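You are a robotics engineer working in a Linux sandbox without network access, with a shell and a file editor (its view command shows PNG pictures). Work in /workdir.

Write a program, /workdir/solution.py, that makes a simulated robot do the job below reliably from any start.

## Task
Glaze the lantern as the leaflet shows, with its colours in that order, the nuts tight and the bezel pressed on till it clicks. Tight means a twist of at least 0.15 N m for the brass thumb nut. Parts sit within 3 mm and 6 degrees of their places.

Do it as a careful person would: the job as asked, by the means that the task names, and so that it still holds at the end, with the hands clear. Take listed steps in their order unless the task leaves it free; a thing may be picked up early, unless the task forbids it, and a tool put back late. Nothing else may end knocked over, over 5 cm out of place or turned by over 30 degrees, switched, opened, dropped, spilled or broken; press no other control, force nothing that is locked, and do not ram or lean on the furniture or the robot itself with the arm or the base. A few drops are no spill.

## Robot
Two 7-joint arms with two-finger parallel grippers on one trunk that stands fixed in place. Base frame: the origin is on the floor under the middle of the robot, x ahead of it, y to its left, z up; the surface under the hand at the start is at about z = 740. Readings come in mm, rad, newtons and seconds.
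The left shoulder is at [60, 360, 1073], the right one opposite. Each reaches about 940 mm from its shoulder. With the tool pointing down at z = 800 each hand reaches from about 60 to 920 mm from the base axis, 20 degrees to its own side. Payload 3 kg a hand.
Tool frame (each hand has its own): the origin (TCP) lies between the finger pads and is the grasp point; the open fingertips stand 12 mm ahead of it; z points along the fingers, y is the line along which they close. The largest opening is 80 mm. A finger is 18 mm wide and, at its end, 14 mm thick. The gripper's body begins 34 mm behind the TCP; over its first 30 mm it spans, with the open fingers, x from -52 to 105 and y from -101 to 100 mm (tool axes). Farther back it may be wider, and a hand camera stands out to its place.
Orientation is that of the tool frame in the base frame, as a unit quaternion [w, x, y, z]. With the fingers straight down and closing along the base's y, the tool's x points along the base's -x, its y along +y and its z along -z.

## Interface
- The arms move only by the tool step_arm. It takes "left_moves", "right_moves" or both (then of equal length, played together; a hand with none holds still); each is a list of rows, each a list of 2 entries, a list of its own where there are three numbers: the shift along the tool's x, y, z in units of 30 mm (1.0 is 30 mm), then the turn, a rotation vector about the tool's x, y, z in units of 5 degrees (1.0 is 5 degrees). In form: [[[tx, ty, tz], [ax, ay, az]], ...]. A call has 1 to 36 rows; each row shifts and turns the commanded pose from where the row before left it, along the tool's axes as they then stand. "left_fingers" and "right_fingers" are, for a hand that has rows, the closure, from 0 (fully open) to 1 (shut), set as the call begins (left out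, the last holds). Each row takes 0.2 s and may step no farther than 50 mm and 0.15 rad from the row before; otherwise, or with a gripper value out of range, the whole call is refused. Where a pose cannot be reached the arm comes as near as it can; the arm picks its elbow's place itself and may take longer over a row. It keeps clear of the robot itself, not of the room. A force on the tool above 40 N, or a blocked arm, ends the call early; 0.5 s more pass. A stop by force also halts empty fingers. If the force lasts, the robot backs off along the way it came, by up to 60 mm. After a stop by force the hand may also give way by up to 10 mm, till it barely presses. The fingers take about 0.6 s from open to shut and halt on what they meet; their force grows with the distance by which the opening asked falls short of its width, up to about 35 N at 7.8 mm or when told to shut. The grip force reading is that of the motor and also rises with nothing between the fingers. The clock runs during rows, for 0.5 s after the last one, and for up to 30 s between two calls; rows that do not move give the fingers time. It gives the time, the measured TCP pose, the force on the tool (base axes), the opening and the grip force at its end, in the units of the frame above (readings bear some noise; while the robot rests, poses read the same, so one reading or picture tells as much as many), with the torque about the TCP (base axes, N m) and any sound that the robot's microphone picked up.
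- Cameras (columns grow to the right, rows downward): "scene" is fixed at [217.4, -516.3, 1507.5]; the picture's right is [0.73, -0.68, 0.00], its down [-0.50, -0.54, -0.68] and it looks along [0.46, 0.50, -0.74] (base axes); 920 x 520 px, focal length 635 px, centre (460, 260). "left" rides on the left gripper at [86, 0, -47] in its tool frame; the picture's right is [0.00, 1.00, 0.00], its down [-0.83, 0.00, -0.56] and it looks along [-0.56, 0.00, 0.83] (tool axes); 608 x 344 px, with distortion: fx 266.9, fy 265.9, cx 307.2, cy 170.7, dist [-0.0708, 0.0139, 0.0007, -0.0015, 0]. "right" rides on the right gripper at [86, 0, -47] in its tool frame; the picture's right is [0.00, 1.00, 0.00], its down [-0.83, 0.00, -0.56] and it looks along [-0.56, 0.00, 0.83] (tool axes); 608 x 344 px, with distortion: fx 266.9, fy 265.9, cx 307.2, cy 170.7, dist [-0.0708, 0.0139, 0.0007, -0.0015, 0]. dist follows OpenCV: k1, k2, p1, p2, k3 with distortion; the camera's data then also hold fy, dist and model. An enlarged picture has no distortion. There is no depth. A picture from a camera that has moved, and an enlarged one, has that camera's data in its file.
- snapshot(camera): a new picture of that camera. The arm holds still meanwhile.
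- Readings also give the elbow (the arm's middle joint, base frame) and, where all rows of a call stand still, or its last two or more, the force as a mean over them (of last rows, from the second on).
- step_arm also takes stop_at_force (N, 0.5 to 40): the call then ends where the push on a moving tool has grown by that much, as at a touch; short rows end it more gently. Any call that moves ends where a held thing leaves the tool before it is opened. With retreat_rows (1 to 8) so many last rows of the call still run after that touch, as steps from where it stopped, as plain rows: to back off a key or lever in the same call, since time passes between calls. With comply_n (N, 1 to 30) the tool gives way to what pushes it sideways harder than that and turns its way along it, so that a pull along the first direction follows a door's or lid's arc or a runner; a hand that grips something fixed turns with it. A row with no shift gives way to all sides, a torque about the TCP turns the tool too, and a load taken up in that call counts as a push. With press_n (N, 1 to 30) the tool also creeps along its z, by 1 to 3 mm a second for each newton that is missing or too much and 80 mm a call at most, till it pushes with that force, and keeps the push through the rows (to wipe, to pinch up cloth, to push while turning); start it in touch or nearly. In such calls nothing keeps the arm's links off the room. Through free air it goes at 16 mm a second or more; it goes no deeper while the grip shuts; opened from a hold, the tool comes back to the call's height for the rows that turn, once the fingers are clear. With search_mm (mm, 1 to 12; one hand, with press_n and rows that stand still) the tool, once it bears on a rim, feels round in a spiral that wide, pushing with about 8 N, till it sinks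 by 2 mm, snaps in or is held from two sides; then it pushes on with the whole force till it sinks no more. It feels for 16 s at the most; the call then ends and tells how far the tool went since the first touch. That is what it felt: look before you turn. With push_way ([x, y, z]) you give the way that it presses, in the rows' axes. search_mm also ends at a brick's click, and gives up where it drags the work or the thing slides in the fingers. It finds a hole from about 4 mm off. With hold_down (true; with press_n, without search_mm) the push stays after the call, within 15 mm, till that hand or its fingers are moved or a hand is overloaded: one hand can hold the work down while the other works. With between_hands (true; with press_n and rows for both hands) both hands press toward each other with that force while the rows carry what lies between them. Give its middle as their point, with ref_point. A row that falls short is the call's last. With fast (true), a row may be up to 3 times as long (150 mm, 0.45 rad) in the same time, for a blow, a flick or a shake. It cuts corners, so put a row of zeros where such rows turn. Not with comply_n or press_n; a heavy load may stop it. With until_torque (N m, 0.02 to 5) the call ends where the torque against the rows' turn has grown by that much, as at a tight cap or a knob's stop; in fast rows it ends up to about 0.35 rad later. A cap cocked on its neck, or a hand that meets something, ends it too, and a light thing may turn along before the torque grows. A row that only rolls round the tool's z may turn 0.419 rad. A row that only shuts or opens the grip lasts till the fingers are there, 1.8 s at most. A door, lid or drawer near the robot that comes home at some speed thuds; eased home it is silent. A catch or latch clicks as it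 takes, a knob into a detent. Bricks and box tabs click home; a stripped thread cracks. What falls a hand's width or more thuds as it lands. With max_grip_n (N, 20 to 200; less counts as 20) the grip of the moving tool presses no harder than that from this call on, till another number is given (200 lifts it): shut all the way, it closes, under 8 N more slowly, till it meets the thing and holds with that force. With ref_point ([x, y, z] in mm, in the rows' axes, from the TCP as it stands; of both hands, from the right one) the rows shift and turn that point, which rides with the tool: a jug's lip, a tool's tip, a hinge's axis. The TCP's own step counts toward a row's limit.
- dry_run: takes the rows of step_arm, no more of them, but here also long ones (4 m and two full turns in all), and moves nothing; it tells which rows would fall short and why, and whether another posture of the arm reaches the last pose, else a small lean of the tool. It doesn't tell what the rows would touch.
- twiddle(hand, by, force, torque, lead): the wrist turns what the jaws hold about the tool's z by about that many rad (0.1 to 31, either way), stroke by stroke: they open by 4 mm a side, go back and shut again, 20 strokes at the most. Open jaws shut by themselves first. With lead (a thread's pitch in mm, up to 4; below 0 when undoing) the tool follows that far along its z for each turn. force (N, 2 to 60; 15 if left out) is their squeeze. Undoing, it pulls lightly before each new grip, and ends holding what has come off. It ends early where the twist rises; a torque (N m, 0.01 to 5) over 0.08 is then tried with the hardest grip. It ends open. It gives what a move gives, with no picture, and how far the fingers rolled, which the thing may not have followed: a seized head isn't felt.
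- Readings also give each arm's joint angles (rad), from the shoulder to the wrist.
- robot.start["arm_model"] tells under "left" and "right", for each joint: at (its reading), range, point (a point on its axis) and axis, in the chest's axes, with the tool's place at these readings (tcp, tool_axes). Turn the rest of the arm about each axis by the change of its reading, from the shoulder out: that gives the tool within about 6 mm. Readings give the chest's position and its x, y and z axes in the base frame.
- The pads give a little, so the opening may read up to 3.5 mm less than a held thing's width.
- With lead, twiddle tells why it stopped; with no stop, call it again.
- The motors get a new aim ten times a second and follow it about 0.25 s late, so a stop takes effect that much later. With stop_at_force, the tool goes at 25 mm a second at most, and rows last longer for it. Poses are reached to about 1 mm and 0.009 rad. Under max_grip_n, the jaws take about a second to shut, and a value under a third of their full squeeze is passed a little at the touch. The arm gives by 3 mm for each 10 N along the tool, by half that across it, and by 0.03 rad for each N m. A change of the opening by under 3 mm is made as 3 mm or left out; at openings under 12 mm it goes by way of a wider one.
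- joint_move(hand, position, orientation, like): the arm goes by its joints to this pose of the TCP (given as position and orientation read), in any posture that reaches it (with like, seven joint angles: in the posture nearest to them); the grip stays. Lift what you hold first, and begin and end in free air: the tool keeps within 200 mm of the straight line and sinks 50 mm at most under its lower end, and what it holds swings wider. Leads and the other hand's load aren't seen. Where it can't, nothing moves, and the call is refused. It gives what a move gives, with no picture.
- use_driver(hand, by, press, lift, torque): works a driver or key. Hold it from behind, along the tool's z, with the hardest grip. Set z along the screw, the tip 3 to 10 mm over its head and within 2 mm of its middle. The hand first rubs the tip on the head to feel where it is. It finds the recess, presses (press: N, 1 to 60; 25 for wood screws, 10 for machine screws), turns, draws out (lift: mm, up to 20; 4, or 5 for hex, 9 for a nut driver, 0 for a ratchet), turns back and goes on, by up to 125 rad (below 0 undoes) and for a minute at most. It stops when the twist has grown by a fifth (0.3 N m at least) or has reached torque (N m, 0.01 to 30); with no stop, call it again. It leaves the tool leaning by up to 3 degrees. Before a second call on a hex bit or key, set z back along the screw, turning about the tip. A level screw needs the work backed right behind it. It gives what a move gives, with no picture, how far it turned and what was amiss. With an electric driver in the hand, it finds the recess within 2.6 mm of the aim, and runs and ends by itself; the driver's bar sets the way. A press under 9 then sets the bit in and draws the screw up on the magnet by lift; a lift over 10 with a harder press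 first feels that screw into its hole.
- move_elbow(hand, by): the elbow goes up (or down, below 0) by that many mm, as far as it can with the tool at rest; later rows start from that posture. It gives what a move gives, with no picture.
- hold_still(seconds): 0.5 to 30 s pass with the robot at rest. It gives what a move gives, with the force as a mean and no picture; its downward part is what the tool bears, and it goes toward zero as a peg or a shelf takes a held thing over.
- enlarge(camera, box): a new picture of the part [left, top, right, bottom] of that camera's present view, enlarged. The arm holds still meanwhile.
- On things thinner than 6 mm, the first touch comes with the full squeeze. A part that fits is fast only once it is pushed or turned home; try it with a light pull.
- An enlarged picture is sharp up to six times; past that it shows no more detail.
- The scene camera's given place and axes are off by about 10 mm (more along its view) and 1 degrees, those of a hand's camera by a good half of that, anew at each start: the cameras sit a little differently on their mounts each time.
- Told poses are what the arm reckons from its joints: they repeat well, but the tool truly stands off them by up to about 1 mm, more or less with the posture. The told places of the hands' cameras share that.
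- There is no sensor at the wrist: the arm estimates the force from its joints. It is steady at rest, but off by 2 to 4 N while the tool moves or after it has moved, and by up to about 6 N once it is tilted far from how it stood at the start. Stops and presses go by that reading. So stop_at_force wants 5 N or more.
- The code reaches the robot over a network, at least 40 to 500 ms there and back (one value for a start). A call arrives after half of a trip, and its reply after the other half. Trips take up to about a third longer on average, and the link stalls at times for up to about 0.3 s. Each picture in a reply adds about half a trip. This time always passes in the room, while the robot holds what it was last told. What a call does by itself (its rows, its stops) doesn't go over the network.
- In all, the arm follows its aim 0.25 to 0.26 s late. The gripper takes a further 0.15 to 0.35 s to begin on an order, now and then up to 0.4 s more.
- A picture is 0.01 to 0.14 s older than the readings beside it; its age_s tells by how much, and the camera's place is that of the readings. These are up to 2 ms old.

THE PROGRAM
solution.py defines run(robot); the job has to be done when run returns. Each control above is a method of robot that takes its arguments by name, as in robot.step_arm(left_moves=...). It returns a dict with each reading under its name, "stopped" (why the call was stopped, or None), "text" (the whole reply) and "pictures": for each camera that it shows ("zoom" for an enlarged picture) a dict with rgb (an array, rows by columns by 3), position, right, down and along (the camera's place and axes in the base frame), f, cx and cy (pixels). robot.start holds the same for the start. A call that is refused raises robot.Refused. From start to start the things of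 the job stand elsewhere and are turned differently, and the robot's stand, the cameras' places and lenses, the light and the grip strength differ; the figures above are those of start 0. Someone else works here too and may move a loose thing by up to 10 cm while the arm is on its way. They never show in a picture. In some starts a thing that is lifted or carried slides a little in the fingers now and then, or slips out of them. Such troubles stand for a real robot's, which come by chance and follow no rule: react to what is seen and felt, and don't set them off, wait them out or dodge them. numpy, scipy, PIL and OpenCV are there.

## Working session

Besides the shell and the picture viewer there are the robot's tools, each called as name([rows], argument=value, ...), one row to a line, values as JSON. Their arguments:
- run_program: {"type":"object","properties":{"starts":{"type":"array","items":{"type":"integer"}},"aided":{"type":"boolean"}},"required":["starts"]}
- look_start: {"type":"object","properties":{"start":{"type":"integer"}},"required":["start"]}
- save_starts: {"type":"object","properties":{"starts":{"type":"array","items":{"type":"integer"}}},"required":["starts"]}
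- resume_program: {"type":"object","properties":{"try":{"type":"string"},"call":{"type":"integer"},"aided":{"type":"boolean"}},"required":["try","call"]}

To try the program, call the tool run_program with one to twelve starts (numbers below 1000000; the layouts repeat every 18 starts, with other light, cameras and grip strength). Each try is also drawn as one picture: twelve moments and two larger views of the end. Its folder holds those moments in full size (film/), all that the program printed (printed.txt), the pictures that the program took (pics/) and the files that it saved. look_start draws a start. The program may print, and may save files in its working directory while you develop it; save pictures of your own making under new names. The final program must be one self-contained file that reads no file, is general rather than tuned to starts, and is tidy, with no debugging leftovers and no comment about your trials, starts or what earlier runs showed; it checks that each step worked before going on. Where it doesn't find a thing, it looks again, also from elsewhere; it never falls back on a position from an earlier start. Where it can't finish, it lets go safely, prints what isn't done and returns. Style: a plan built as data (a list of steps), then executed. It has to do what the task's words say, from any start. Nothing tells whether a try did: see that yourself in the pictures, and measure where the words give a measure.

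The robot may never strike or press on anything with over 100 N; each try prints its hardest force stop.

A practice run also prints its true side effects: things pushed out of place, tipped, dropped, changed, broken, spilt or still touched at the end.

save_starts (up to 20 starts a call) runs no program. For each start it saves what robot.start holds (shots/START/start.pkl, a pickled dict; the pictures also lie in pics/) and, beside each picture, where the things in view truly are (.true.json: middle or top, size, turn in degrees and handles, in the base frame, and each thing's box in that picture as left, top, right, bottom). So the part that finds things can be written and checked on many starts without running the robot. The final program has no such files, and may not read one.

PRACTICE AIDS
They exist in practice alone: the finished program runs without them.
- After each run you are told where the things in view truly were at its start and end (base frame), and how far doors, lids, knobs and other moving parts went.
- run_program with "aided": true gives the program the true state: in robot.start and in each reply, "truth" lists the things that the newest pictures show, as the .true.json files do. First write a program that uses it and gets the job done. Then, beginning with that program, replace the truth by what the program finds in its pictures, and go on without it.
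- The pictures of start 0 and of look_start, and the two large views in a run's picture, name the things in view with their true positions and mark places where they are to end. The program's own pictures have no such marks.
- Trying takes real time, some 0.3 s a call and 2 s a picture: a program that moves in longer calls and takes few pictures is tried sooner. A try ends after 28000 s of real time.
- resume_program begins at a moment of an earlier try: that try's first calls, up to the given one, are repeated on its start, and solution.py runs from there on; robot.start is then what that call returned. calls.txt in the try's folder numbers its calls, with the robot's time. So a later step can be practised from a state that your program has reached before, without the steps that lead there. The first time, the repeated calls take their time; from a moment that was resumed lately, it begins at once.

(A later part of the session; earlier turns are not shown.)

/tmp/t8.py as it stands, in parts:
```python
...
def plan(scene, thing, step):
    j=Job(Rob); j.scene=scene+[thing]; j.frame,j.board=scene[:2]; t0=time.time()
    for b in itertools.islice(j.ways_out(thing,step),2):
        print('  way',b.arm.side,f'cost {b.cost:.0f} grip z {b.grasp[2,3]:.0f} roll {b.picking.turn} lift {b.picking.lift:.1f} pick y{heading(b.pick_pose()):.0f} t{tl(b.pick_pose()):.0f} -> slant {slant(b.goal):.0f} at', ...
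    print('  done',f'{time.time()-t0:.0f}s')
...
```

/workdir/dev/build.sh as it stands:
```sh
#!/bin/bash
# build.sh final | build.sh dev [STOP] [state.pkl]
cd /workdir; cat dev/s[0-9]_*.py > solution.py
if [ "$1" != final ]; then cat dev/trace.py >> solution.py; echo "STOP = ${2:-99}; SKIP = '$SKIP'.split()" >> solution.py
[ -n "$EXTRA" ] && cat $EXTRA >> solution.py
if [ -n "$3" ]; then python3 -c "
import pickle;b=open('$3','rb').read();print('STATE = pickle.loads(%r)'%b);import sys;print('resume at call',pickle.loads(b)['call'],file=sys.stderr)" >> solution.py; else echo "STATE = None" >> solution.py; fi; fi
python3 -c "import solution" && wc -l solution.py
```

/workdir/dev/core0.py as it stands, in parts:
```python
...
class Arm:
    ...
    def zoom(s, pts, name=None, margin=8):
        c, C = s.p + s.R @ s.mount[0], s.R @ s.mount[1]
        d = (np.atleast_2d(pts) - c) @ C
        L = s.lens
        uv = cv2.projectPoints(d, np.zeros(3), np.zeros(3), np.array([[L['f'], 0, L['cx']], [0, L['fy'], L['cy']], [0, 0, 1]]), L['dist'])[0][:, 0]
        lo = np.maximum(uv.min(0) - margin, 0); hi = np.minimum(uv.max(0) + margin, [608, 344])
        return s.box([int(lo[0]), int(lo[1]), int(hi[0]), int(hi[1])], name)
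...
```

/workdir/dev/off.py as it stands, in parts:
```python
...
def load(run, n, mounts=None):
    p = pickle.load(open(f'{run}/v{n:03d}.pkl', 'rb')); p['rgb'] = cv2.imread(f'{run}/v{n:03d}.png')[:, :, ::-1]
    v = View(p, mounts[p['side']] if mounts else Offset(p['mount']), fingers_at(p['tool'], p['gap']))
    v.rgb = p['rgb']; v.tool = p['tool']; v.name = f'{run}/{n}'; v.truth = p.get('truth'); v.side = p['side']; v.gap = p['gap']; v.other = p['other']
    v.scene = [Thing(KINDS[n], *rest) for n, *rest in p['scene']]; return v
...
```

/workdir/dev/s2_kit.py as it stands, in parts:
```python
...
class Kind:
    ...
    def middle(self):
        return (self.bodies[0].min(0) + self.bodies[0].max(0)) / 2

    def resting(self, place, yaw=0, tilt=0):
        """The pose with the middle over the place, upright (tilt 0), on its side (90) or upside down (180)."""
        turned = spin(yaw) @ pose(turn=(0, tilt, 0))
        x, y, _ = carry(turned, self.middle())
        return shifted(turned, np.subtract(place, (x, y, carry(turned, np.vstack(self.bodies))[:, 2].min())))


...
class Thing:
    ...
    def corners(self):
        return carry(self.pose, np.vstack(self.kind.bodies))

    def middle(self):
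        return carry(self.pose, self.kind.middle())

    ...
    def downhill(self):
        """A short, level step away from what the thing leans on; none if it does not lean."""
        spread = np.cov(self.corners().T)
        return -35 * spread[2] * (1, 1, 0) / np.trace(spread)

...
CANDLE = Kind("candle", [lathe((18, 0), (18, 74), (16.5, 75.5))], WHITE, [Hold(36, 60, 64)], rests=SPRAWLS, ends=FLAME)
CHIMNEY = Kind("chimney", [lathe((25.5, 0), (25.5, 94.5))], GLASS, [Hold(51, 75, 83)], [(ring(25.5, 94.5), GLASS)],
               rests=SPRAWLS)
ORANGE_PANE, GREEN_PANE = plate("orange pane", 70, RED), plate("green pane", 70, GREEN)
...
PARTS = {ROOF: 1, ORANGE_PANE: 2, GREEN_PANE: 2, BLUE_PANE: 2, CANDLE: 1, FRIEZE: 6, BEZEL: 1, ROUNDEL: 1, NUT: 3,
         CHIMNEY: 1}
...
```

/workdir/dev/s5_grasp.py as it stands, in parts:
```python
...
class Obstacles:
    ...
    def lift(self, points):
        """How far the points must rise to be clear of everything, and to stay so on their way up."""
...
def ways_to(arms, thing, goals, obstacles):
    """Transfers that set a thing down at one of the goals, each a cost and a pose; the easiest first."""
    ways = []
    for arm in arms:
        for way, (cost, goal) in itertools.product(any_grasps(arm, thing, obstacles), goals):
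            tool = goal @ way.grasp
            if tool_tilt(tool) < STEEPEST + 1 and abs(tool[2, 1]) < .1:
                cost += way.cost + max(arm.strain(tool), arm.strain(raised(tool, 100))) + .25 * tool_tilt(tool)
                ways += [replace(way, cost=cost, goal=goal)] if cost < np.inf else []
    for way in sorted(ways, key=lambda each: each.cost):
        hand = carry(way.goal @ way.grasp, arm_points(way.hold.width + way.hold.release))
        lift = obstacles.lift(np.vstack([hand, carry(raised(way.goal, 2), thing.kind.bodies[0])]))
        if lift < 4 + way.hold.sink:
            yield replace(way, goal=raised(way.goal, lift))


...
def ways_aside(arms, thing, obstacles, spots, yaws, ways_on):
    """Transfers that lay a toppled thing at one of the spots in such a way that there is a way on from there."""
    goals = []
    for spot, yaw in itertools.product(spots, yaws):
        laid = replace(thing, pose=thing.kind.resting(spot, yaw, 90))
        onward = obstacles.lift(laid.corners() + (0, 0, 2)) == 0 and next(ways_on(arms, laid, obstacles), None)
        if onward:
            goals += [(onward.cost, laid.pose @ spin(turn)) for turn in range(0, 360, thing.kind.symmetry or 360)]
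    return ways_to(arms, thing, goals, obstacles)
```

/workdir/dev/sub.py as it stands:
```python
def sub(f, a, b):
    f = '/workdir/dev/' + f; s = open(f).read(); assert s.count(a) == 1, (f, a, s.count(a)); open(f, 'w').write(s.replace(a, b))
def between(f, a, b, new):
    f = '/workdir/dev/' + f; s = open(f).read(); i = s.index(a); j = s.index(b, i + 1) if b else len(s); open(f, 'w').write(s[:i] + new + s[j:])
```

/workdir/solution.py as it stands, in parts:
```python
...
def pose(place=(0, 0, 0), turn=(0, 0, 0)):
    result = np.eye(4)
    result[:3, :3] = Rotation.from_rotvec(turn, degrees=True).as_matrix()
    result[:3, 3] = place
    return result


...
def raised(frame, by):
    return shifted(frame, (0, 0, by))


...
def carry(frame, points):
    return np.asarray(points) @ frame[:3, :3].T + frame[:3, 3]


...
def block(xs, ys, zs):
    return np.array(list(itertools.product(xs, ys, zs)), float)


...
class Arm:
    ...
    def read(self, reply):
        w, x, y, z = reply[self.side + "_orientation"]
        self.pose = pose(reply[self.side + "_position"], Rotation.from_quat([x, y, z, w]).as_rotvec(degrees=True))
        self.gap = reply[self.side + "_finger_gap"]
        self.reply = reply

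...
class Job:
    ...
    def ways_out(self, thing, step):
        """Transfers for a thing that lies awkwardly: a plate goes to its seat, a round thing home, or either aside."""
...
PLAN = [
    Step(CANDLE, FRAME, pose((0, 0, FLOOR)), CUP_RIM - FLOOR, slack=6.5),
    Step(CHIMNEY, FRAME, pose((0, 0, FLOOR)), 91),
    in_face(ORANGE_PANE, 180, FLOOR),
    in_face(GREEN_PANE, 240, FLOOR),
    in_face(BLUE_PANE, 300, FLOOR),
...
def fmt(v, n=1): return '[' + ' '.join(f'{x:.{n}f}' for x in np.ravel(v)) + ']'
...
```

View /tmp/a.png

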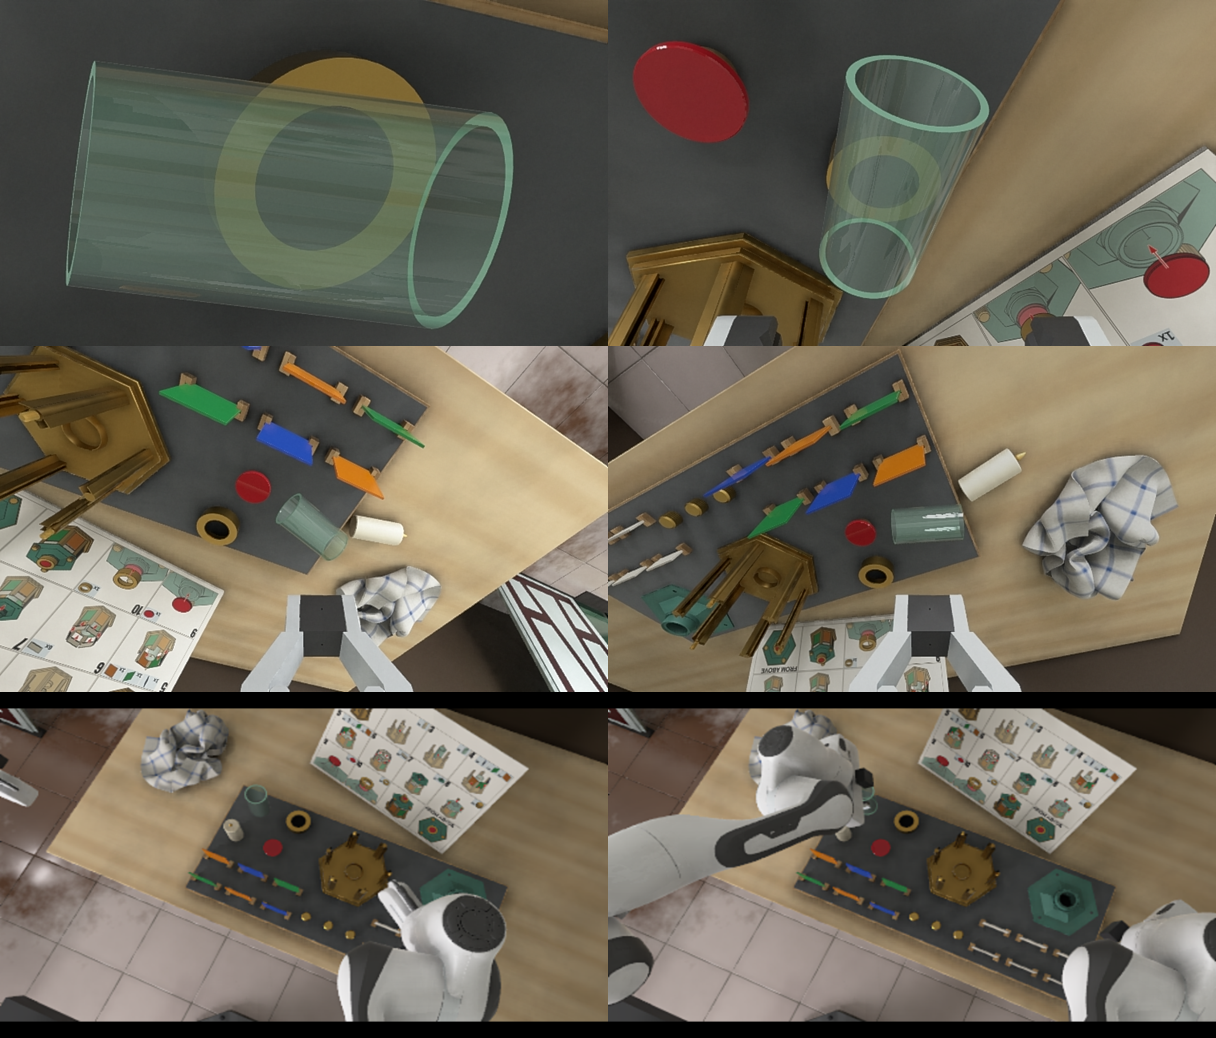

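```bash
cd /workdir; cat > /tmp/ed6.py <<'EOF'
exec(open('/workdir/dev/sub.py').read())
sub('s2_kit.py', '''    def resting(self, place, yaw=0, tilt=0):''', '''    def bulk(self):
        """Points all through the main body."""
        scales = block((1,), (0, .5, 1), (0, .35, .7, 1))
        return self.middle() + np.vstack(scales[:, None] * (self.bodies[0] - self.middle()))

    def resting(self, place, yaw=0, tilt=0):''')
sub('s5_grasp.py', 'carry(raised(way.goal, 2), thing.kind.bodies[0])', 'carry(raised(way.goal, 2), thing.kind.bulk())')
sub('s5_grasp.py', '''        onward = obstacles.lift(laid.corners() + (0, 0, 2)) == 0 and next(ways_on(arms, laid, obstacles), None)
''', '''        free = obstacles.lift(carry(raised(laid.pose, 2), thing.kind.bulk())) == 0
        onward = free and next(ways_on(arms, laid, obstacles), None)
''')
EOF
python3 /tmp/ed6.py; dev/build.sh final; awk 'length>120{print FILENAME": "FNR}' solution.py; python3 -m pyflakes solution.py 2>&1 | head
cat > /tmp/t11.py <<'EOF'
exec(open('/tmp/t8.py').read().split("which=sys.argv")[0])
v=load('/workdir/runs/036_start7',25); scene=[s for s in v.scene if s.kind is not CHIMNEY]; t=[s for s in v.scene if s.kind is CHIMNEY][0]
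print([ (s.kind.name, np.abs(s.downhill()).max().round(2)) for s in v.scene if s.kind in PARTS and np.abs(s.downhill()).max()>.01])
if sys.argv[1]=='a': plan([s for s in scene if s.kind is not CANDLE],t,PLAN[1])
else:
    t=[s for s in scene if s.kind is GREEN_PANE][0]; scene=[s for s in scene if s is not t and s.kind not in (CANDLE,CHIMNEY)]
    t.pose=t.kind.resting(scene[1].pose[:3,3]+(20,290,0),20,90); j=Job(Rob); j.scene=scene+[t]; j.frame,j.board=scene[:2]; t0=time.time()
    b=next(j.ways_out(t,PLAN[3])); print(b.cost,b.goal is not None and fmt((b.goal-j.frame.pose)[:2,3],0),time.time()-t0)
EOF
(timeout 100 python3 /tmp/t11.py a > /tmp/a.txt 2>&1 &  timeout 100 python3 /tmp/t11.py b > /tmp/b.txt 2>&1; wait); cat /tmp/a.txt /tmp/b.txt; grep -c "development\|trace" solution.py
```

```text
1711 solution.py
python3.13: No module named pyflakes
[]
  way left cost 53 grip z 82 roll 22.0 lift 0.0 pick y-85 t-0 -> slant 90 at [53 331] t0 9s downhill [0.0 -0.0 -0.0]
  way left cost 54 grip z 82 roll 22.0 lift 0.0 pick y-85 t-0 -> slant 90 at [-35 249] t0 9s downhill [0.0 -0.0 -0.0]
  done 9s
[]
167.4417706631571 [40 113] 82.56364274024963
1
```

run_program(starts=[1029,1030,1031,1032,1033,1034,1035,1039,1040,1042])

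```text
start 1029: the program ran to its end; ended at 1367 s after 743 calls; force stops 0; side effects: none; picture: runs/037_start1029/film.png
truly, at the start (base frame, mm): battery candle middle [750.0, 150.0, 805.0], turned 0.0 degrees; glass chimney middle [842.0, 130.0, 807.0], turned 0.0 degrees; orange lantern pane middle [670.0, 155.0, 795.0], turned -90.0 degrees; leaded frieze middle [670.0, -455.0, 775.0], turned -90.0 degrees; green lantern pane middle [670.0, -25.0, 795.0], turned -90.0 degrees; leaded frieze middle [670.0, -275.0, 775.0], turned -90.0 degrees; blue lantern pane middle [670.0, 65.0, 795.0], turned -90.0 degrees; leaded frieze middle [670.0, -365.0, 775.0], turned -90.0 degrees; orange lantern pane middle [605.0, 65.0, 795.0], turned -90.0 degrees; leaded frieze middle [605.0, -365.0, 775.0], turned -90.0 degrees; green lantern pane middle [605.0, 155.0, 795.0], turned -90.0 degrees; leaded frieze middle [605.0, -455.0, 775.0], turned -90.0 degrees; blue lantern pane middle [605.0, -25.0, 795.0], turned -90.0 degrees; leaded frieze middle [605.0, -275.0, 775.0], turned -90.0 degrees; lantern roof middle [798.0, -395.0, 779.0], turned -90.0 degrees; red glass roundel middle [750.0, 50.0, 780.0], turned 0.0 degrees
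truly, at the end (base frame, mm): battery candle middle [769.0, -151.0, 819.0], turned 0.0 degrees; glass chimney middle [769.0, -150.0, 821.0], turned 15.0 degrees; orange lantern pane middle [830.0, -150.0, 809.0], turned -90.0 degrees; leaded frieze middle [739.0, -203.0, 859.0], turned 150.0 degrees; green lantern pane middle [739.0, -203.0, 809.0], turned -30.0 degrees; blue lantern pane middle [800.0, -202.0, 809.0], turned -149.0 degrees; orange lantern pane middle [708.0, -151.0, 809.0], turned -90.0 degrees; leaded frieze middle [800.0, -202.0, 859.0], turned -149.0 degrees; green lantern pane middle [799.0, -97.0, 809.0], turned -30.0 degrees; blue lantern pane middle [739.0, -98.0, 809.0], turned -149.0 degrees; lantern roof middle [769.0, -151.0, 895.0], turned -89.0 degrees; red glass roundel middle [770.0, -152.0, 914.0], turned 1.0 degrees; brass thumb nut middle [769.0, -220.0, 887.0], turned -3.0 degrees; brass thumb nut middle [708.0, -116.0, 887.0], turned 145.0 degrees; brass thumb nut middle [829.0, -115.0, 887.0], turned -20.0 degrees; brass bezel middle [769.0, -151.0, 910.0], turned 3.0 degrees
The lantern is glazed.

start 1030: the program ran to its end; ended at 1276 s after 723 calls; force stops 0; side effects: none; picture: runs/037_start1030/film.png
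truly, at the start (base frame, mm): battery candle middle [750.0, 200.0, 805.0], turned 0.0 degrees; glass chimney middle [842.0, 180.0, 807.0], turned 0.0 degrees; orange lantern pane middle [670.0, 205.0, 795.0], turned -90.0 degrees; leaded frieze middle [670.0, -405.0, 775.0], turned -90.0 degrees; green lantern pane middle [670.0, 25.0, 795.0], turned -90.0 degrees; leaded frieze middle [670.0, -225.0, 775.0], turned -90.0 degrees; blue lantern pane middle [670.0, 115.0, 795.0], turned -90.0 degrees; leaded frieze middle [670.0, -315.0, 775.0], turned -90.0 degrees; orange lantern pane middle [605.0, 115.0, 795.0], turned -90.0 degrees; leaded frieze middle [605.0, -315.0, 775.0], turned -90.0 degrees; green lantern pane middle [605.0, 205.0, 795.0], turned -90.0 degrees; leaded frieze middle [605.0, -405.0, 775.0], turned -90.0 degrees; blue lantern pane middle [605.0, 25.0, 795.0], turned -90.0 degrees; leaded frieze middle [605.0, -225.0, 775.0], turned -90.0 degrees; lantern roof middle [798.0, -345.0, 779.0], turned -90.0 degrees; red glass roundel middle [750.0, 100.0, 780.0], turned 0.0 degrees
truly, at the end (base frame, mm): battery candle middle [771.0, -101.0, 819.0], turned -1.0 degrees; glass chimney middle [770.0, -102.0, 821.0], turned -1.0 degrees; orange lantern pane middle [831.0, -102.0, 809.0], turned -91.0 degrees; leaded frieze middle [739.0, -153.0, 859.0], turned -31.0 degrees; green lantern pane middle [739.0, -153.0, 809.0], turned -31.0 degrees; leaded frieze middle [800.0, -154.0, 859.0], turned -151.0 degrees; blue lantern pane middle [800.0, -154.0, 809.0], turned -151.0 degrees; orange lantern pane middle [710.0, -100.0, 809.0], turned -91.0 degrees; green lantern pane middle [802.0, -49.0, 809.0], turned 149.0 degrees; blue lantern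 pane middle [741.0, -48.0, 809.0], turned -151.0 degrees; leaded frieze middle [802.0, -49.0, 859.0], turned -31.0 degrees; lantern roof middle [771.0, -101.0, 895.0], turned -91.0 degrees; red glass roundel middle [771.0, -101.0, 914.0], turned 29.0 degrees; brass thumb nut middle [711.0, -65.0, 887.0], turned 74.0 degrees; brass thumb nut middle [832.0, -67.0, 887.0], turned -8.0 degrees; brass thumb nut middle [769.0, -171.0, 887.0], turned 48.0 degrees
The lantern is glazed.

start 1031: the program ran to its end; ended at 1447 s after 734 calls; force stops 0; side effects: none; picture: runs/037_start1031/film.png
truly, at the start (base frame, mm): battery candle middle [750.0, 100.0, 805.0], turned 0.0 degrees; glass chimney middle [842.0, 80.0, 807.0], turned 0.0 degrees; orange lantern pane middle [670.0, 105.0, 795.0], turned -90.0 degrees; leaded frieze middle [670.0, -505.0, 775.0], turned -90.0 degrees; green lantern pane middle [670.0, -75.0, 795.0], turned -90.0 degrees; leaded frieze middle [670.0, -325.0, 775.0], turned -90.0 degrees; blue lantern pane middle [670.0, 15.0, 795.0], turned -90.0 degrees; leaded frieze middle [670.0, -415.0, 775.0], turned -90.0 degrees; orange lantern pane middle [605.0, 15.0, 795.0], turned -90.0 degrees; leaded frieze middle [605.0, -415.0, 775.0], turned -90.0 degrees; green lantern pane middle [605.0, 105.0, 795.0], turned -90.0 degrees; leaded frieze middle [605.0, -505.0, 775.0], turned -90.0 degrees; blue lantern pane middle [605.0, -75.0, 795.0], turned -90.0 degrees; leaded frieze middle [605.0, -325.0, 775.0], turned -90.0 degrees; lantern roof middle [798.0, -445.0, 779.0], turned -90.0 degrees; red glass roundel middle [750.0, 0.0, 780.0], turned 0.0 degrees
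truly, at the end (base frame, mm): battery candle middle [769.0, -200.0, 819.0], turned 46.0 degrees; glass chimney middle [769.0, -200.0, 821.0], turned 30.0 degrees; orange lantern pane middle [829.0, -199.0, 809.0], turned 90.0 degrees; leaded frieze middle [709.0, -201.0, 859.0], turned -89.0 degrees; green lantern pane middle [739.0, -252.0, 809.0], turned -30.0 degrees; blue lantern pane middle [739.0, -147.0, 809.0], turned -150.0 degrees; leaded frieze middle [800.0, -252.0, 859.0], turned -149.0 degrees; orange lantern pane middle [708.0, -200.0, 809.0], turned 90.0 degrees; green lantern pane middle [799.0, -147.0, 809.0], turned -30.0 degrees; leaded frieze middle [739.0, -252.0, 859.0], turned 150.0 degrees; blue lantern pane middle [800.0, -252.0, 809.0], turned -150.0 degrees; lantern roof middle [769.0, -201.0, 895.0], turned -90.0 degrees; red glass roundel middle [770.0, -201.0, 914.0], turned -16.0 degrees; brass thumb nut middle [708.0, -165.0, 887.0], turned 59.0 degrees; brass thumb nut middle [830.0, -164.0, 887.0], turned 14.0 degrees; brass thumb nut middle [770.0, -270.0, 887.0], turned 52.0 degrees
The lantern is glazed.

start 1032: the program ran to its end; ended at 1498 s after 778 calls; force stops 0; side effects: none; picture: runs/037_start1032/film.png
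truly, at the start (base frame, mm): battery candle middle [750.0, 200.0, 805.0], turned 0.0 degrees; glass chimney middle [842.0, 180.0, 807.0], turned 0.0 degrees; orange lantern pane middle [670.0, 205.0, 795.0], turned -90.0 degrees; leaded frieze middle [670.0, -405.0, 775.0], turned -90.0 degrees; green lantern pane middle [670.0, 25.0, 795.0], turned -90.0 degrees; leaded frieze middle [670.0, -225.0, 775.0], turned -90.0 degrees; blue lantern pane middle [670.0, 115.0, 795.0], turned -90.0 degrees; leaded frieze middle [670.0, -315.0, 775.0], turned -90.0 degrees; orange lantern pane middle [605.0, 115.0, 795.0], turned -90.0 degrees; leaded frieze middle [605.0, -315.0, 775.0], turned -90.0 degrees; green lantern pane middle [605.0, 205.0, 795.0], turned -90.0 degrees; leaded frieze middle [605.0, -405.0, 775.0], turned -90.0 degrees; blue lantern pane middle [605.0, 25.0, 795.0], turned -90.0 degrees; leaded frieze middle [605.0, -225.0, 775.0], turned -90.0 degrees; lantern roof middle [798.0, -345.0, 779.0], turned -90.0 degrees; red glass roundel middle [750.0, 100.0, 780.0], turned 0.0 degrees
truly, at the end (base frame, mm): battery candle middle [770.0, -99.0, 819.0], turned -1.0 degrees; glass chimney middle [770.0, -101.0, 821.0], turned 0.0 degrees; orange lantern pane middle [830.0, -101.0, 809.0], turned -91.0 degrees; green lantern pane middle [739.0, -153.0, 809.0], turned -31.0 degrees; leaded frieze middle [800.0, -153.0, 859.0], turned -151.0 degrees; blue lantern pane middle [799.0, -153.0, 809.0], turned -151.0 degrees; orange lantern pane middle [709.0, -99.0, 809.0], turned -90.0 degrees; green lantern pane middle [801.0, -48.0, 809.0], turned 150.0 degrees; leaded frieze middle [739.0, -153.0, 859.0], turned -31.0 degrees; blue lantern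 pane middle [740.0, -47.0, 809.0], turned -151.0 degrees; lantern roof middle [769.0, -100.0, 895.0], turned -91.0 degrees; red glass roundel middle [769.0, -101.0, 914.0], turned 30.0 degrees; brass thumb nut middle [710.0, -65.0, 887.0], turned 63.0 degrees; brass thumb nut middle [769.0, -170.0, 887.0], turned 74.0 degrees; brass thumb nut middle [831.0, -66.0, 887.0], turned -39.0 degrees; brass bezel middle [769.0, -100.0, 910.0], turned -15.0 degrees
The lantern is glazed.

start 1033: the program ran to its end; ended at 1505 s after 727 calls; force stops 0; side effects: none; picture: runs/037_start1033/film.png
truly, at the start (base frame, mm): battery candle middle [750.0, 200.0, 805.0], turned 0.0 degrees; glass chimney middle [842.0, 180.0, 807.0], turned 0.0 degrees; orange lantern pane middle [670.0, 205.0, 795.0], turned -90.0 degrees; leaded frieze middle [670.0, -405.0, 775.0], turned -90.0 degrees; green lantern pane middle [670.0, 25.0, 795.0], turned -90.0 degrees; leaded frieze middle [670.0, -225.0, 775.0], turned -90.0 degrees; blue lantern pane middle [670.0, 115.0, 795.0], turned -90.0 degrees; leaded frieze middle [670.0, -315.0, 775.0], turned -90.0 degrees; orange lantern pane middle [605.0, 115.0, 795.0], turned -90.0 degrees; leaded frieze middle [605.0, -315.0, 775.0], turned -90.0 degrees; green lantern pane middle [605.0, 205.0, 795.0], turned -90.0 degrees; leaded frieze middle [605.0, -405.0, 775.0], turned -90.0 degrees; blue lantern pane middle [605.0, 25.0, 795.0], turned -90.0 degrees; leaded frieze middle [605.0, -225.0, 775.0], turned -90.0 degrees; lantern roof middle [798.0, -345.0, 779.0], turned -90.0 degrees; red glass roundel middle [750.0, 100.0, 780.0], turned 0.0 degrees
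truly, at the end (base frame, mm): battery candle middle [770.0, -101.0, 819.0], turned -1.0 degrees; glass chimney middle [770.0, -100.0, 821.0], turned 29.0 degrees; orange lantern pane middle [710.0, -99.0, 809.0], turned -91.0 degrees; leaded frieze middle [740.0, -152.0, 859.0], turned -31.0 degrees; green lantern pane middle [739.0, -152.0, 809.0], turned -30.0 degrees; leaded frieze middle [800.0, -154.0, 859.0], turned -150.0 degrees; blue lantern pane middle [800.0, -154.0, 809.0], turned -150.0 degrees; orange lantern pane middle [831.0, -101.0, 809.0], turned -91.0 degrees; leaded frieze middle [742.0, -48.0, 859.0], turned -151.0 degrees; green lantern pane middle [802.0, -49.0, 809.0], turned 150.0 degrees; blue lantern pane middle [741.0, -47.0, 809.0], turned -150.0 degrees; leaded frieze middle [802.0, -49.0, 859.0], turned -30.0 degrees; lantern roof middle [770.0, -101.0, 895.0], turned -91.0 degrees; red glass roundel middle [771.0, -101.0, 914.0], turned 29.0 degrees; brass thumb nut middle [710.0, -65.0, 887.0], turned 52.0 degrees; brass thumb nut middle [769.0, -171.0, 887.0], turned 77.0 degrees
The lantern is glazed.

start 1034: the program ran to its end; ended at 1452 s after 769 calls; force stops 1, the hardest at 40 N; side effects: none; picture: runs/037_start1034/film.png
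truly, at the start (base frame, mm): battery candle middle [750.0, 50.0, 805.0], turned 0.0 degrees; glass chimney middle [842.0, 30.0, 807.0], turned 0.0 degrees; orange lantern pane middle [670.0, 55.0, 795.0], turned -90.0 degrees; leaded frieze middle [670.0, -555.0, 775.0], turned -90.0 degrees; green lantern pane middle [670.0, -125.0, 795.0], turned -90.0 degrees; leaded frieze middle [670.0, -375.0, 775.0], turned -90.0 degrees; blue lantern pane middle [670.0, -35.0, 795.0], turned -90.0 degrees; leaded frieze middle [670.0, -465.0, 775.0], turned -90.0 degrees; orange lantern pane middle [605.0, -35.0, 795.0], turned -90.0 degrees; leaded frieze middle [605.0, -465.0, 775.0], turned -90.0 degrees; green lantern pane middle [605.0, 55.0, 795.0], turned -90.0 degrees; leaded frieze middle [605.0, -555.0, 775.0], turned -90.0 degrees; blue lantern pane middle [605.0, -125.0, 795.0], turned -90.0 degrees; leaded frieze middle [605.0, -375.0, 775.0], turned -90.0 degrees; lantern roof middle [798.0, -495.0, 779.0], turned -90.0 degrees; red glass roundel middle [750.0, -50.0, 780.0], turned 0.0 degrees
truly, at the end (base frame, mm): battery candle middle [770.0, -251.0, 819.0], turned -3.0 degrees; glass chimney middle [770.0, -250.0, 821.0], turned 14.0 degrees; orange lantern pane middle [831.0, -251.0, 809.0], turned 89.0 degrees; leaded frieze middle [710.0, -249.0, 859.0], turned -91.0 degrees; green lantern pane middle [801.0, -198.0, 809.0], turned -31.0 degrees; blue lantern pane middle [801.0, -303.0, 809.0], turned -150.0 degrees; leaded frieze middle [800.0, -304.0, 859.0], turned -151.0 degrees; orange lantern pane middle [710.0, -250.0, 809.0], turned 89.0 degrees; green lantern pane middle [740.0, -302.0, 809.0], turned -31.0 degrees; leaded frieze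 middle [740.0, -302.0, 859.0], turned 149.0 degrees; blue lantern pane middle [742.0, -198.0, 809.0], turned -150.0 degrees; lantern roof middle [771.0, -250.0, 895.0], turned -91.0 degrees; red glass roundel middle [772.0, -251.0, 914.0], turned -17.0 degrees; brass thumb nut middle [770.0, -320.0, 887.0], turned -9.0 degrees; brass thumb nut middle [710.0, -215.0, 887.0], turned -42.0 degrees; brass thumb nut middle [832.0, -216.0, 887.0], turned 11.0 degrees
The lantern is glazed.

start 1035: the program ran to its end; ended at 1331 s after 733 calls; force stops 0; side effects: none; picture: runs/037_start1035/film.png
truly, at the start (base frame, mm): battery candle middle [750.0, 200.0, 805.0], turned 0.0 degrees; glass chimney middle [842.0, 180.0, 807.0], turned 0.0 degrees; orange lantern pane middle [670.0, 205.0, 795.0], turned -90.0 degrees; leaded frieze middle [670.0, -405.0, 775.0], turned -90.0 degrees; green lantern pane middle [670.0, 25.0, 795.0], turned -90.0 degrees; leaded frieze middle [670.0, -225.0, 775.0], turned -90.0 degrees; blue lantern pane middle [670.0, 115.0, 795.0], turned -90.0 degrees; leaded frieze middle [670.0, -315.0, 775.0], turned -90.0 degrees; orange lantern pane middle [605.0, 115.0, 795.0], turned -90.0 degrees; leaded frieze middle [605.0, -315.0, 775.0], turned -90.0 degrees; green lantern pane middle [605.0, 205.0, 795.0], turned -90.0 degrees; leaded frieze middle [605.0, -405.0, 775.0], turned -90.0 degrees; blue lantern pane middle [605.0, 25.0, 795.0], turned -90.0 degrees; leaded frieze middle [605.0, -225.0, 775.0], turned -90.0 degrees; lantern roof middle [798.0, -345.0, 779.0], turned -90.0 degrees; red glass roundel middle [750.0, 100.0, 780.0], turned 0.0 degrees
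truly, at the end (base frame, mm): battery candle middle [771.0, -101.0, 819.0], turned 0.0 degrees; glass chimney middle [771.0, -101.0, 821.0], turned -1.0 degrees; orange lantern pane middle [710.0, -100.0, 809.0], turned -90.0 degrees; green lantern pane middle [740.0, -153.0, 809.0], turned -30.0 degrees; leaded frieze middle [801.0, -153.0, 859.0], turned -150.0 degrees; blue lantern pane middle [741.0, -48.0, 809.0], turned -150.0 degrees; orange lantern pane middle [831.0, -101.0, 809.0], turned -91.0 degrees; green lantern pane middle [802.0, -48.0, 809.0], turned 150.0 degrees; leaded frieze middle [740.0, -153.0, 859.0], turned -30.0 degrees; blue lantern pane middle [801.0, -153.0, 809.0], turned -150.0 degrees; lantern roof middle [771.0, -100.0, 895.0], turned -90.0 degrees; red glass roundel middle [772.0, -100.0, 914.0], turned 30.0 degrees; brass thumb nut middle [710.0, -65.0, 887.0], turned 75.0 degrees; brass thumb nut middle [770.0, -171.0, 887.0], turned 82.0 degrees; brass thumb nut middle [832.0, -66.0, 887.0], turned -22.0 degrees; brass bezel middle [771.0, -100.0, 910.0], turned -15.0 degrees
The lantern is glazed.

start 1039: the program ran to its end; ended at 1410 s after 762 calls; force stops 0; side effects: none; picture: runs/037_start1039/film.png
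truly, at the start (base frame, mm): battery candle middle [800.0, 250.0, 805.0], turned 0.0 degrees; glass chimney middle [892.0, 230.0, 807.0], turned 0.0 degrees; orange lantern pane middle [720.0, 255.0, 795.0], turned -90.0 degrees; leaded frieze middle [720.0, -355.0, 775.0], turned -90.0 degrees; green lantern pane middle [720.0, 75.0, 795.0], turned -90.0 degrees; leaded frieze middle [720.0, -175.0, 775.0], turned -90.0 degrees; blue lantern pane middle [720.0, 165.0, 795.0], turned -90.0 degrees; leaded frieze middle [720.0, -265.0, 775.0], turned -90.0 degrees; orange lantern pane middle [655.0, 165.0, 795.0], turned -90.0 degrees; leaded frieze middle [655.0, -265.0, 775.0], turned -90.0 degrees; green lantern pane middle [655.0, 255.0, 795.0], turned -90.0 degrees; leaded frieze middle [655.0, -355.0, 775.0], turned -90.0 degrees; blue lantern pane middle [655.0, 75.0, 795.0], turned -90.0 degrees; leaded frieze middle [655.0, -175.0, 775.0], turned -90.0 degrees; lantern roof middle [848.0, -295.0, 779.0], turned -90.0 degrees; red glass roundel middle [800.0, 150.0, 780.0], turned 0.0 degrees
truly, at the end (base frame, mm): battery candle middle [786.0, -68.0, 819.0], turned -1.0 degrees; glass chimney middle [786.0, -67.0, 821.0], turned -16.0 degrees; orange lantern pane middle [726.0, -66.0, 809.0], turned -90.0 degrees; green lantern pane middle [755.0, -119.0, 809.0], turned -31.0 degrees; leaded frieze middle [757.0, -14.0, 859.0], turned -151.0 degrees; blue lantern pane middle [757.0, -15.0, 809.0], turned 29.0 degrees; orange lantern pane middle [847.0, -68.0, 809.0], turned -91.0 degrees; green lantern pane middle [818.0, -15.0, 809.0], turned -31.0 degrees; blue lantern pane middle [815.0, -120.0, 809.0], turned -151.0 degrees; leaded frieze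 middle [816.0, -120.0, 859.0], turned -151.0 degrees; lantern roof middle [786.0, -67.0, 895.0], turned -91.0 degrees; red glass roundel middle [787.0, -68.0, 914.0], turned 14.0 degrees; brass thumb nut middle [785.0, -137.0, 887.0], turned 175.0 degrees; brass thumb nut middle [726.0, -31.0, 887.0], turned 44.0 degrees; brass thumb nut middle [848.0, -33.0, 887.0], turned -31.0 degrees; brass bezel middle [786.0, -67.0, 910.0], turned 14.0 degrees
The lantern is glazed.

start 1040: the program ran to its end; ended at 1533 s after 874 calls; force stops 0; side effects: none; picture: runs/037_start1040/film.png
truly, at the start (base frame, mm): battery candle middle [750.0, 250.0, 805.0], turned 0.0 degrees; glass chimney middle [842.0, 230.0, 807.0], turned 0.0 degrees; orange lantern pane middle [670.0, 255.0, 795.0], turned -90.0 degrees; leaded frieze middle [670.0, -355.0, 775.0], turned -90.0 degrees; green lantern pane middle [670.0, 75.0, 795.0], turned -90.0 degrees; leaded frieze middle [670.0, -175.0, 775.0], turned -90.0 degrees; blue lantern pane middle [670.0, 165.0, 795.0], turned -90.0 degrees; leaded frieze middle [670.0, -265.0, 775.0], turned -90.0 degrees; orange lantern pane middle [605.0, 165.0, 795.0], turned -90.0 degrees; leaded frieze middle [605.0, -265.0, 775.0], turned -90.0 degrees; green lantern pane middle [605.0, 255.0, 795.0], turned -90.0 degrees; leaded frieze middle [605.0, -355.0, 775.0], turned -90.0 degrees; blue lantern pane middle [605.0, 75.0, 795.0], turned -90.0 degrees; leaded frieze middle [605.0, -175.0, 775.0], turned -90.0 degrees; lantern roof middle [798.0, -295.0, 779.0], turned -90.0 degrees; red glass roundel middle [750.0, 150.0, 780.0], turned 0.0 degrees
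truly, at the end (base frame, mm): battery candle middle [770.0, -51.0, 819.0], turned 30.0 degrees; glass chimney middle [771.0, -51.0, 821.0], turned -5.0 degrees; orange lantern pane middle [710.0, -50.0, 809.0], turned -90.0 degrees; green lantern pane middle [740.0, -102.0, 809.0], turned -30.0 degrees; leaded frieze middle [801.0, -103.0, 859.0], turned -150.0 degrees; blue lantern pane middle [741.0, 2.0, 809.0], turned 30.0 degrees; leaded frieze middle [740.0, -103.0, 859.0], turned -30.0 degrees; orange lantern pane middle [831.0, -51.0, 809.0], turned -90.0 degrees; leaded frieze middle [741.0, 2.0, 859.0], turned -150.0 degrees; green lantern pane middle [801.0, 1.0, 809.0], turned -30.0 degrees; blue lantern pane middle [801.0, -103.0, 809.0], turned 30.0 degrees; leaded frieze middle [801.0, 1.0, 859.0], turned -30.0 degrees; lantern roof middle [770.0, -50.0, 895.0], turned -90.0 degrees; red glass roundel middle [771.0, -50.0, 914.0], turned -1.0 degrees; brass thumb nut middle [710.0, -15.0, 887.0], turned 61.0 degrees; brass thumb nut middle [770.0, -121.0, 887.0], turned 76.0 degrees
The lantern is glazed.

start 1042: the program ran to its end; ended at 1465 s after 733 calls; force stops 0; side effects: none; picture: runs/037_start1042/film.png
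truly, at the start (base frame, mm): battery candle middle [750.0, 50.0, 805.0], turned 0.0 degrees; glass chimney middle [842.0, 30.0, 807.0], turned 0.0 degrees; orange lantern pane middle [670.0, 55.0, 795.0], turned -90.0 degrees; leaded frieze middle [670.0, -555.0, 775.0], turned -90.0 degrees; green lantern pane middle [670.0, -125.0, 795.0], turned -90.0 degrees; leaded frieze middle [670.0, -375.0, 775.0], turned -90.0 degrees; blue lantern pane middle [670.0, -35.0, 795.0], turned -90.0 degrees; leaded frieze middle [670.0, -465.0, 775.0], turned -90.0 degrees; orange lantern pane middle [605.0, -35.0, 795.0], turned -90.0 degrees; leaded frieze middle [605.0, -465.0, 775.0], turned -90.0 degrees; green lantern pane middle [605.0, 55.0, 795.0], turned -90.0 degrees; leaded frieze middle [605.0, -555.0, 775.0], turned -90.0 degrees; blue lantern pane middle [605.0, -125.0, 795.0], turned -90.0 degrees; leaded frieze middle [605.0, -375.0, 775.0], turned -90.0 degrees; lantern roof middle [798.0, -495.0, 779.0], turned -90.0 degrees; red glass roundel middle [750.0, -50.0, 780.0], turned 0.0 degrees
truly, at the end (base frame, mm): battery candle middle [771.0, -250.0, 819.0], turned -1.0 degrees; glass chimney middle [771.0, -250.0, 821.0], turned 14.0 degrees; orange lantern pane middle [831.0, -252.0, 809.0], turned 89.0 degrees; leaded frieze middle [710.0, -250.0, 859.0], turned -91.0 degrees; green lantern pane middle [802.0, -199.0, 809.0], turned -31.0 degrees; leaded frieze middle [802.0, -199.0, 859.0], turned 149.0 degrees; blue lantern pane middle [741.0, -198.0, 809.0], turned -150.0 degrees; leaded frieze middle [800.0, -304.0, 859.0], turned -151.0 degrees; orange lantern pane middle [710.0, -249.0, 809.0], turned 89.0 degrees; green lantern pane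 middle [740.0, -303.0, 809.0], turned -31.0 degrees; leaded frieze middle [740.0, -303.0, 859.0], turned 149.0 degrees; blue lantern pane middle [800.0, -304.0, 809.0], turned -150.0 degrees; lantern roof middle [771.0, -251.0, 895.0], turned -91.0 degrees; red glass roundel middle [771.0, -252.0, 914.0], turned -18.0 degrees; brass thumb nut middle [710.0, -215.0, 887.0], turned -130.0 degrees; brass thumb nut middle [769.0, -321.0, 887.0], turned 76.0 degrees
The lantern is glazed.
```

```bash
cd /workdir; cp solution.py /workdir/dev_bak_1620/solution_037.py; cmp solution.py runs/037_start1029/solution.py && echo same; ls runs/037_start1029/film; python3 - <<'EOF'
import cv2,numpy as np,glob
S=[1029,1030,1031,1032,1033,1034,1035,1039,1040,1042]
for part,ss in enumerate((S[:5],S[5:])):
    rows=[]
    for s in ss:
        r=f'/workdir/runs/037_start{s}/'
        ps=sorted(glob.glob(r+'pics/*zoom.png'),key=lambda f:int(f.split('/')[-1].split('_')[0]))
        fs=sorted(glob.glob(r+'film/*'))
        ims=[cv2.resize(cv2.imread(f),(486,276)) for f in (ps[-2],ps[-1],fs[-1])]
        cv2.putText(ims[0],str(s),(4,18),0,.7,(0,255,255),2); rows.append(np.hstack(ims))
    cv2.imwrite(f'/tmp/end{part}.png',np.vstack(rows))
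EOF
```

```text
same
00_0s.png
01_48s.png
02_116s.png
03_165s.png
04_231s.png
05_330s.png
06_462s.png
07_633s.png
08_868s.png
09_1016s.png
10_1189s.png
11_1367s.png
```

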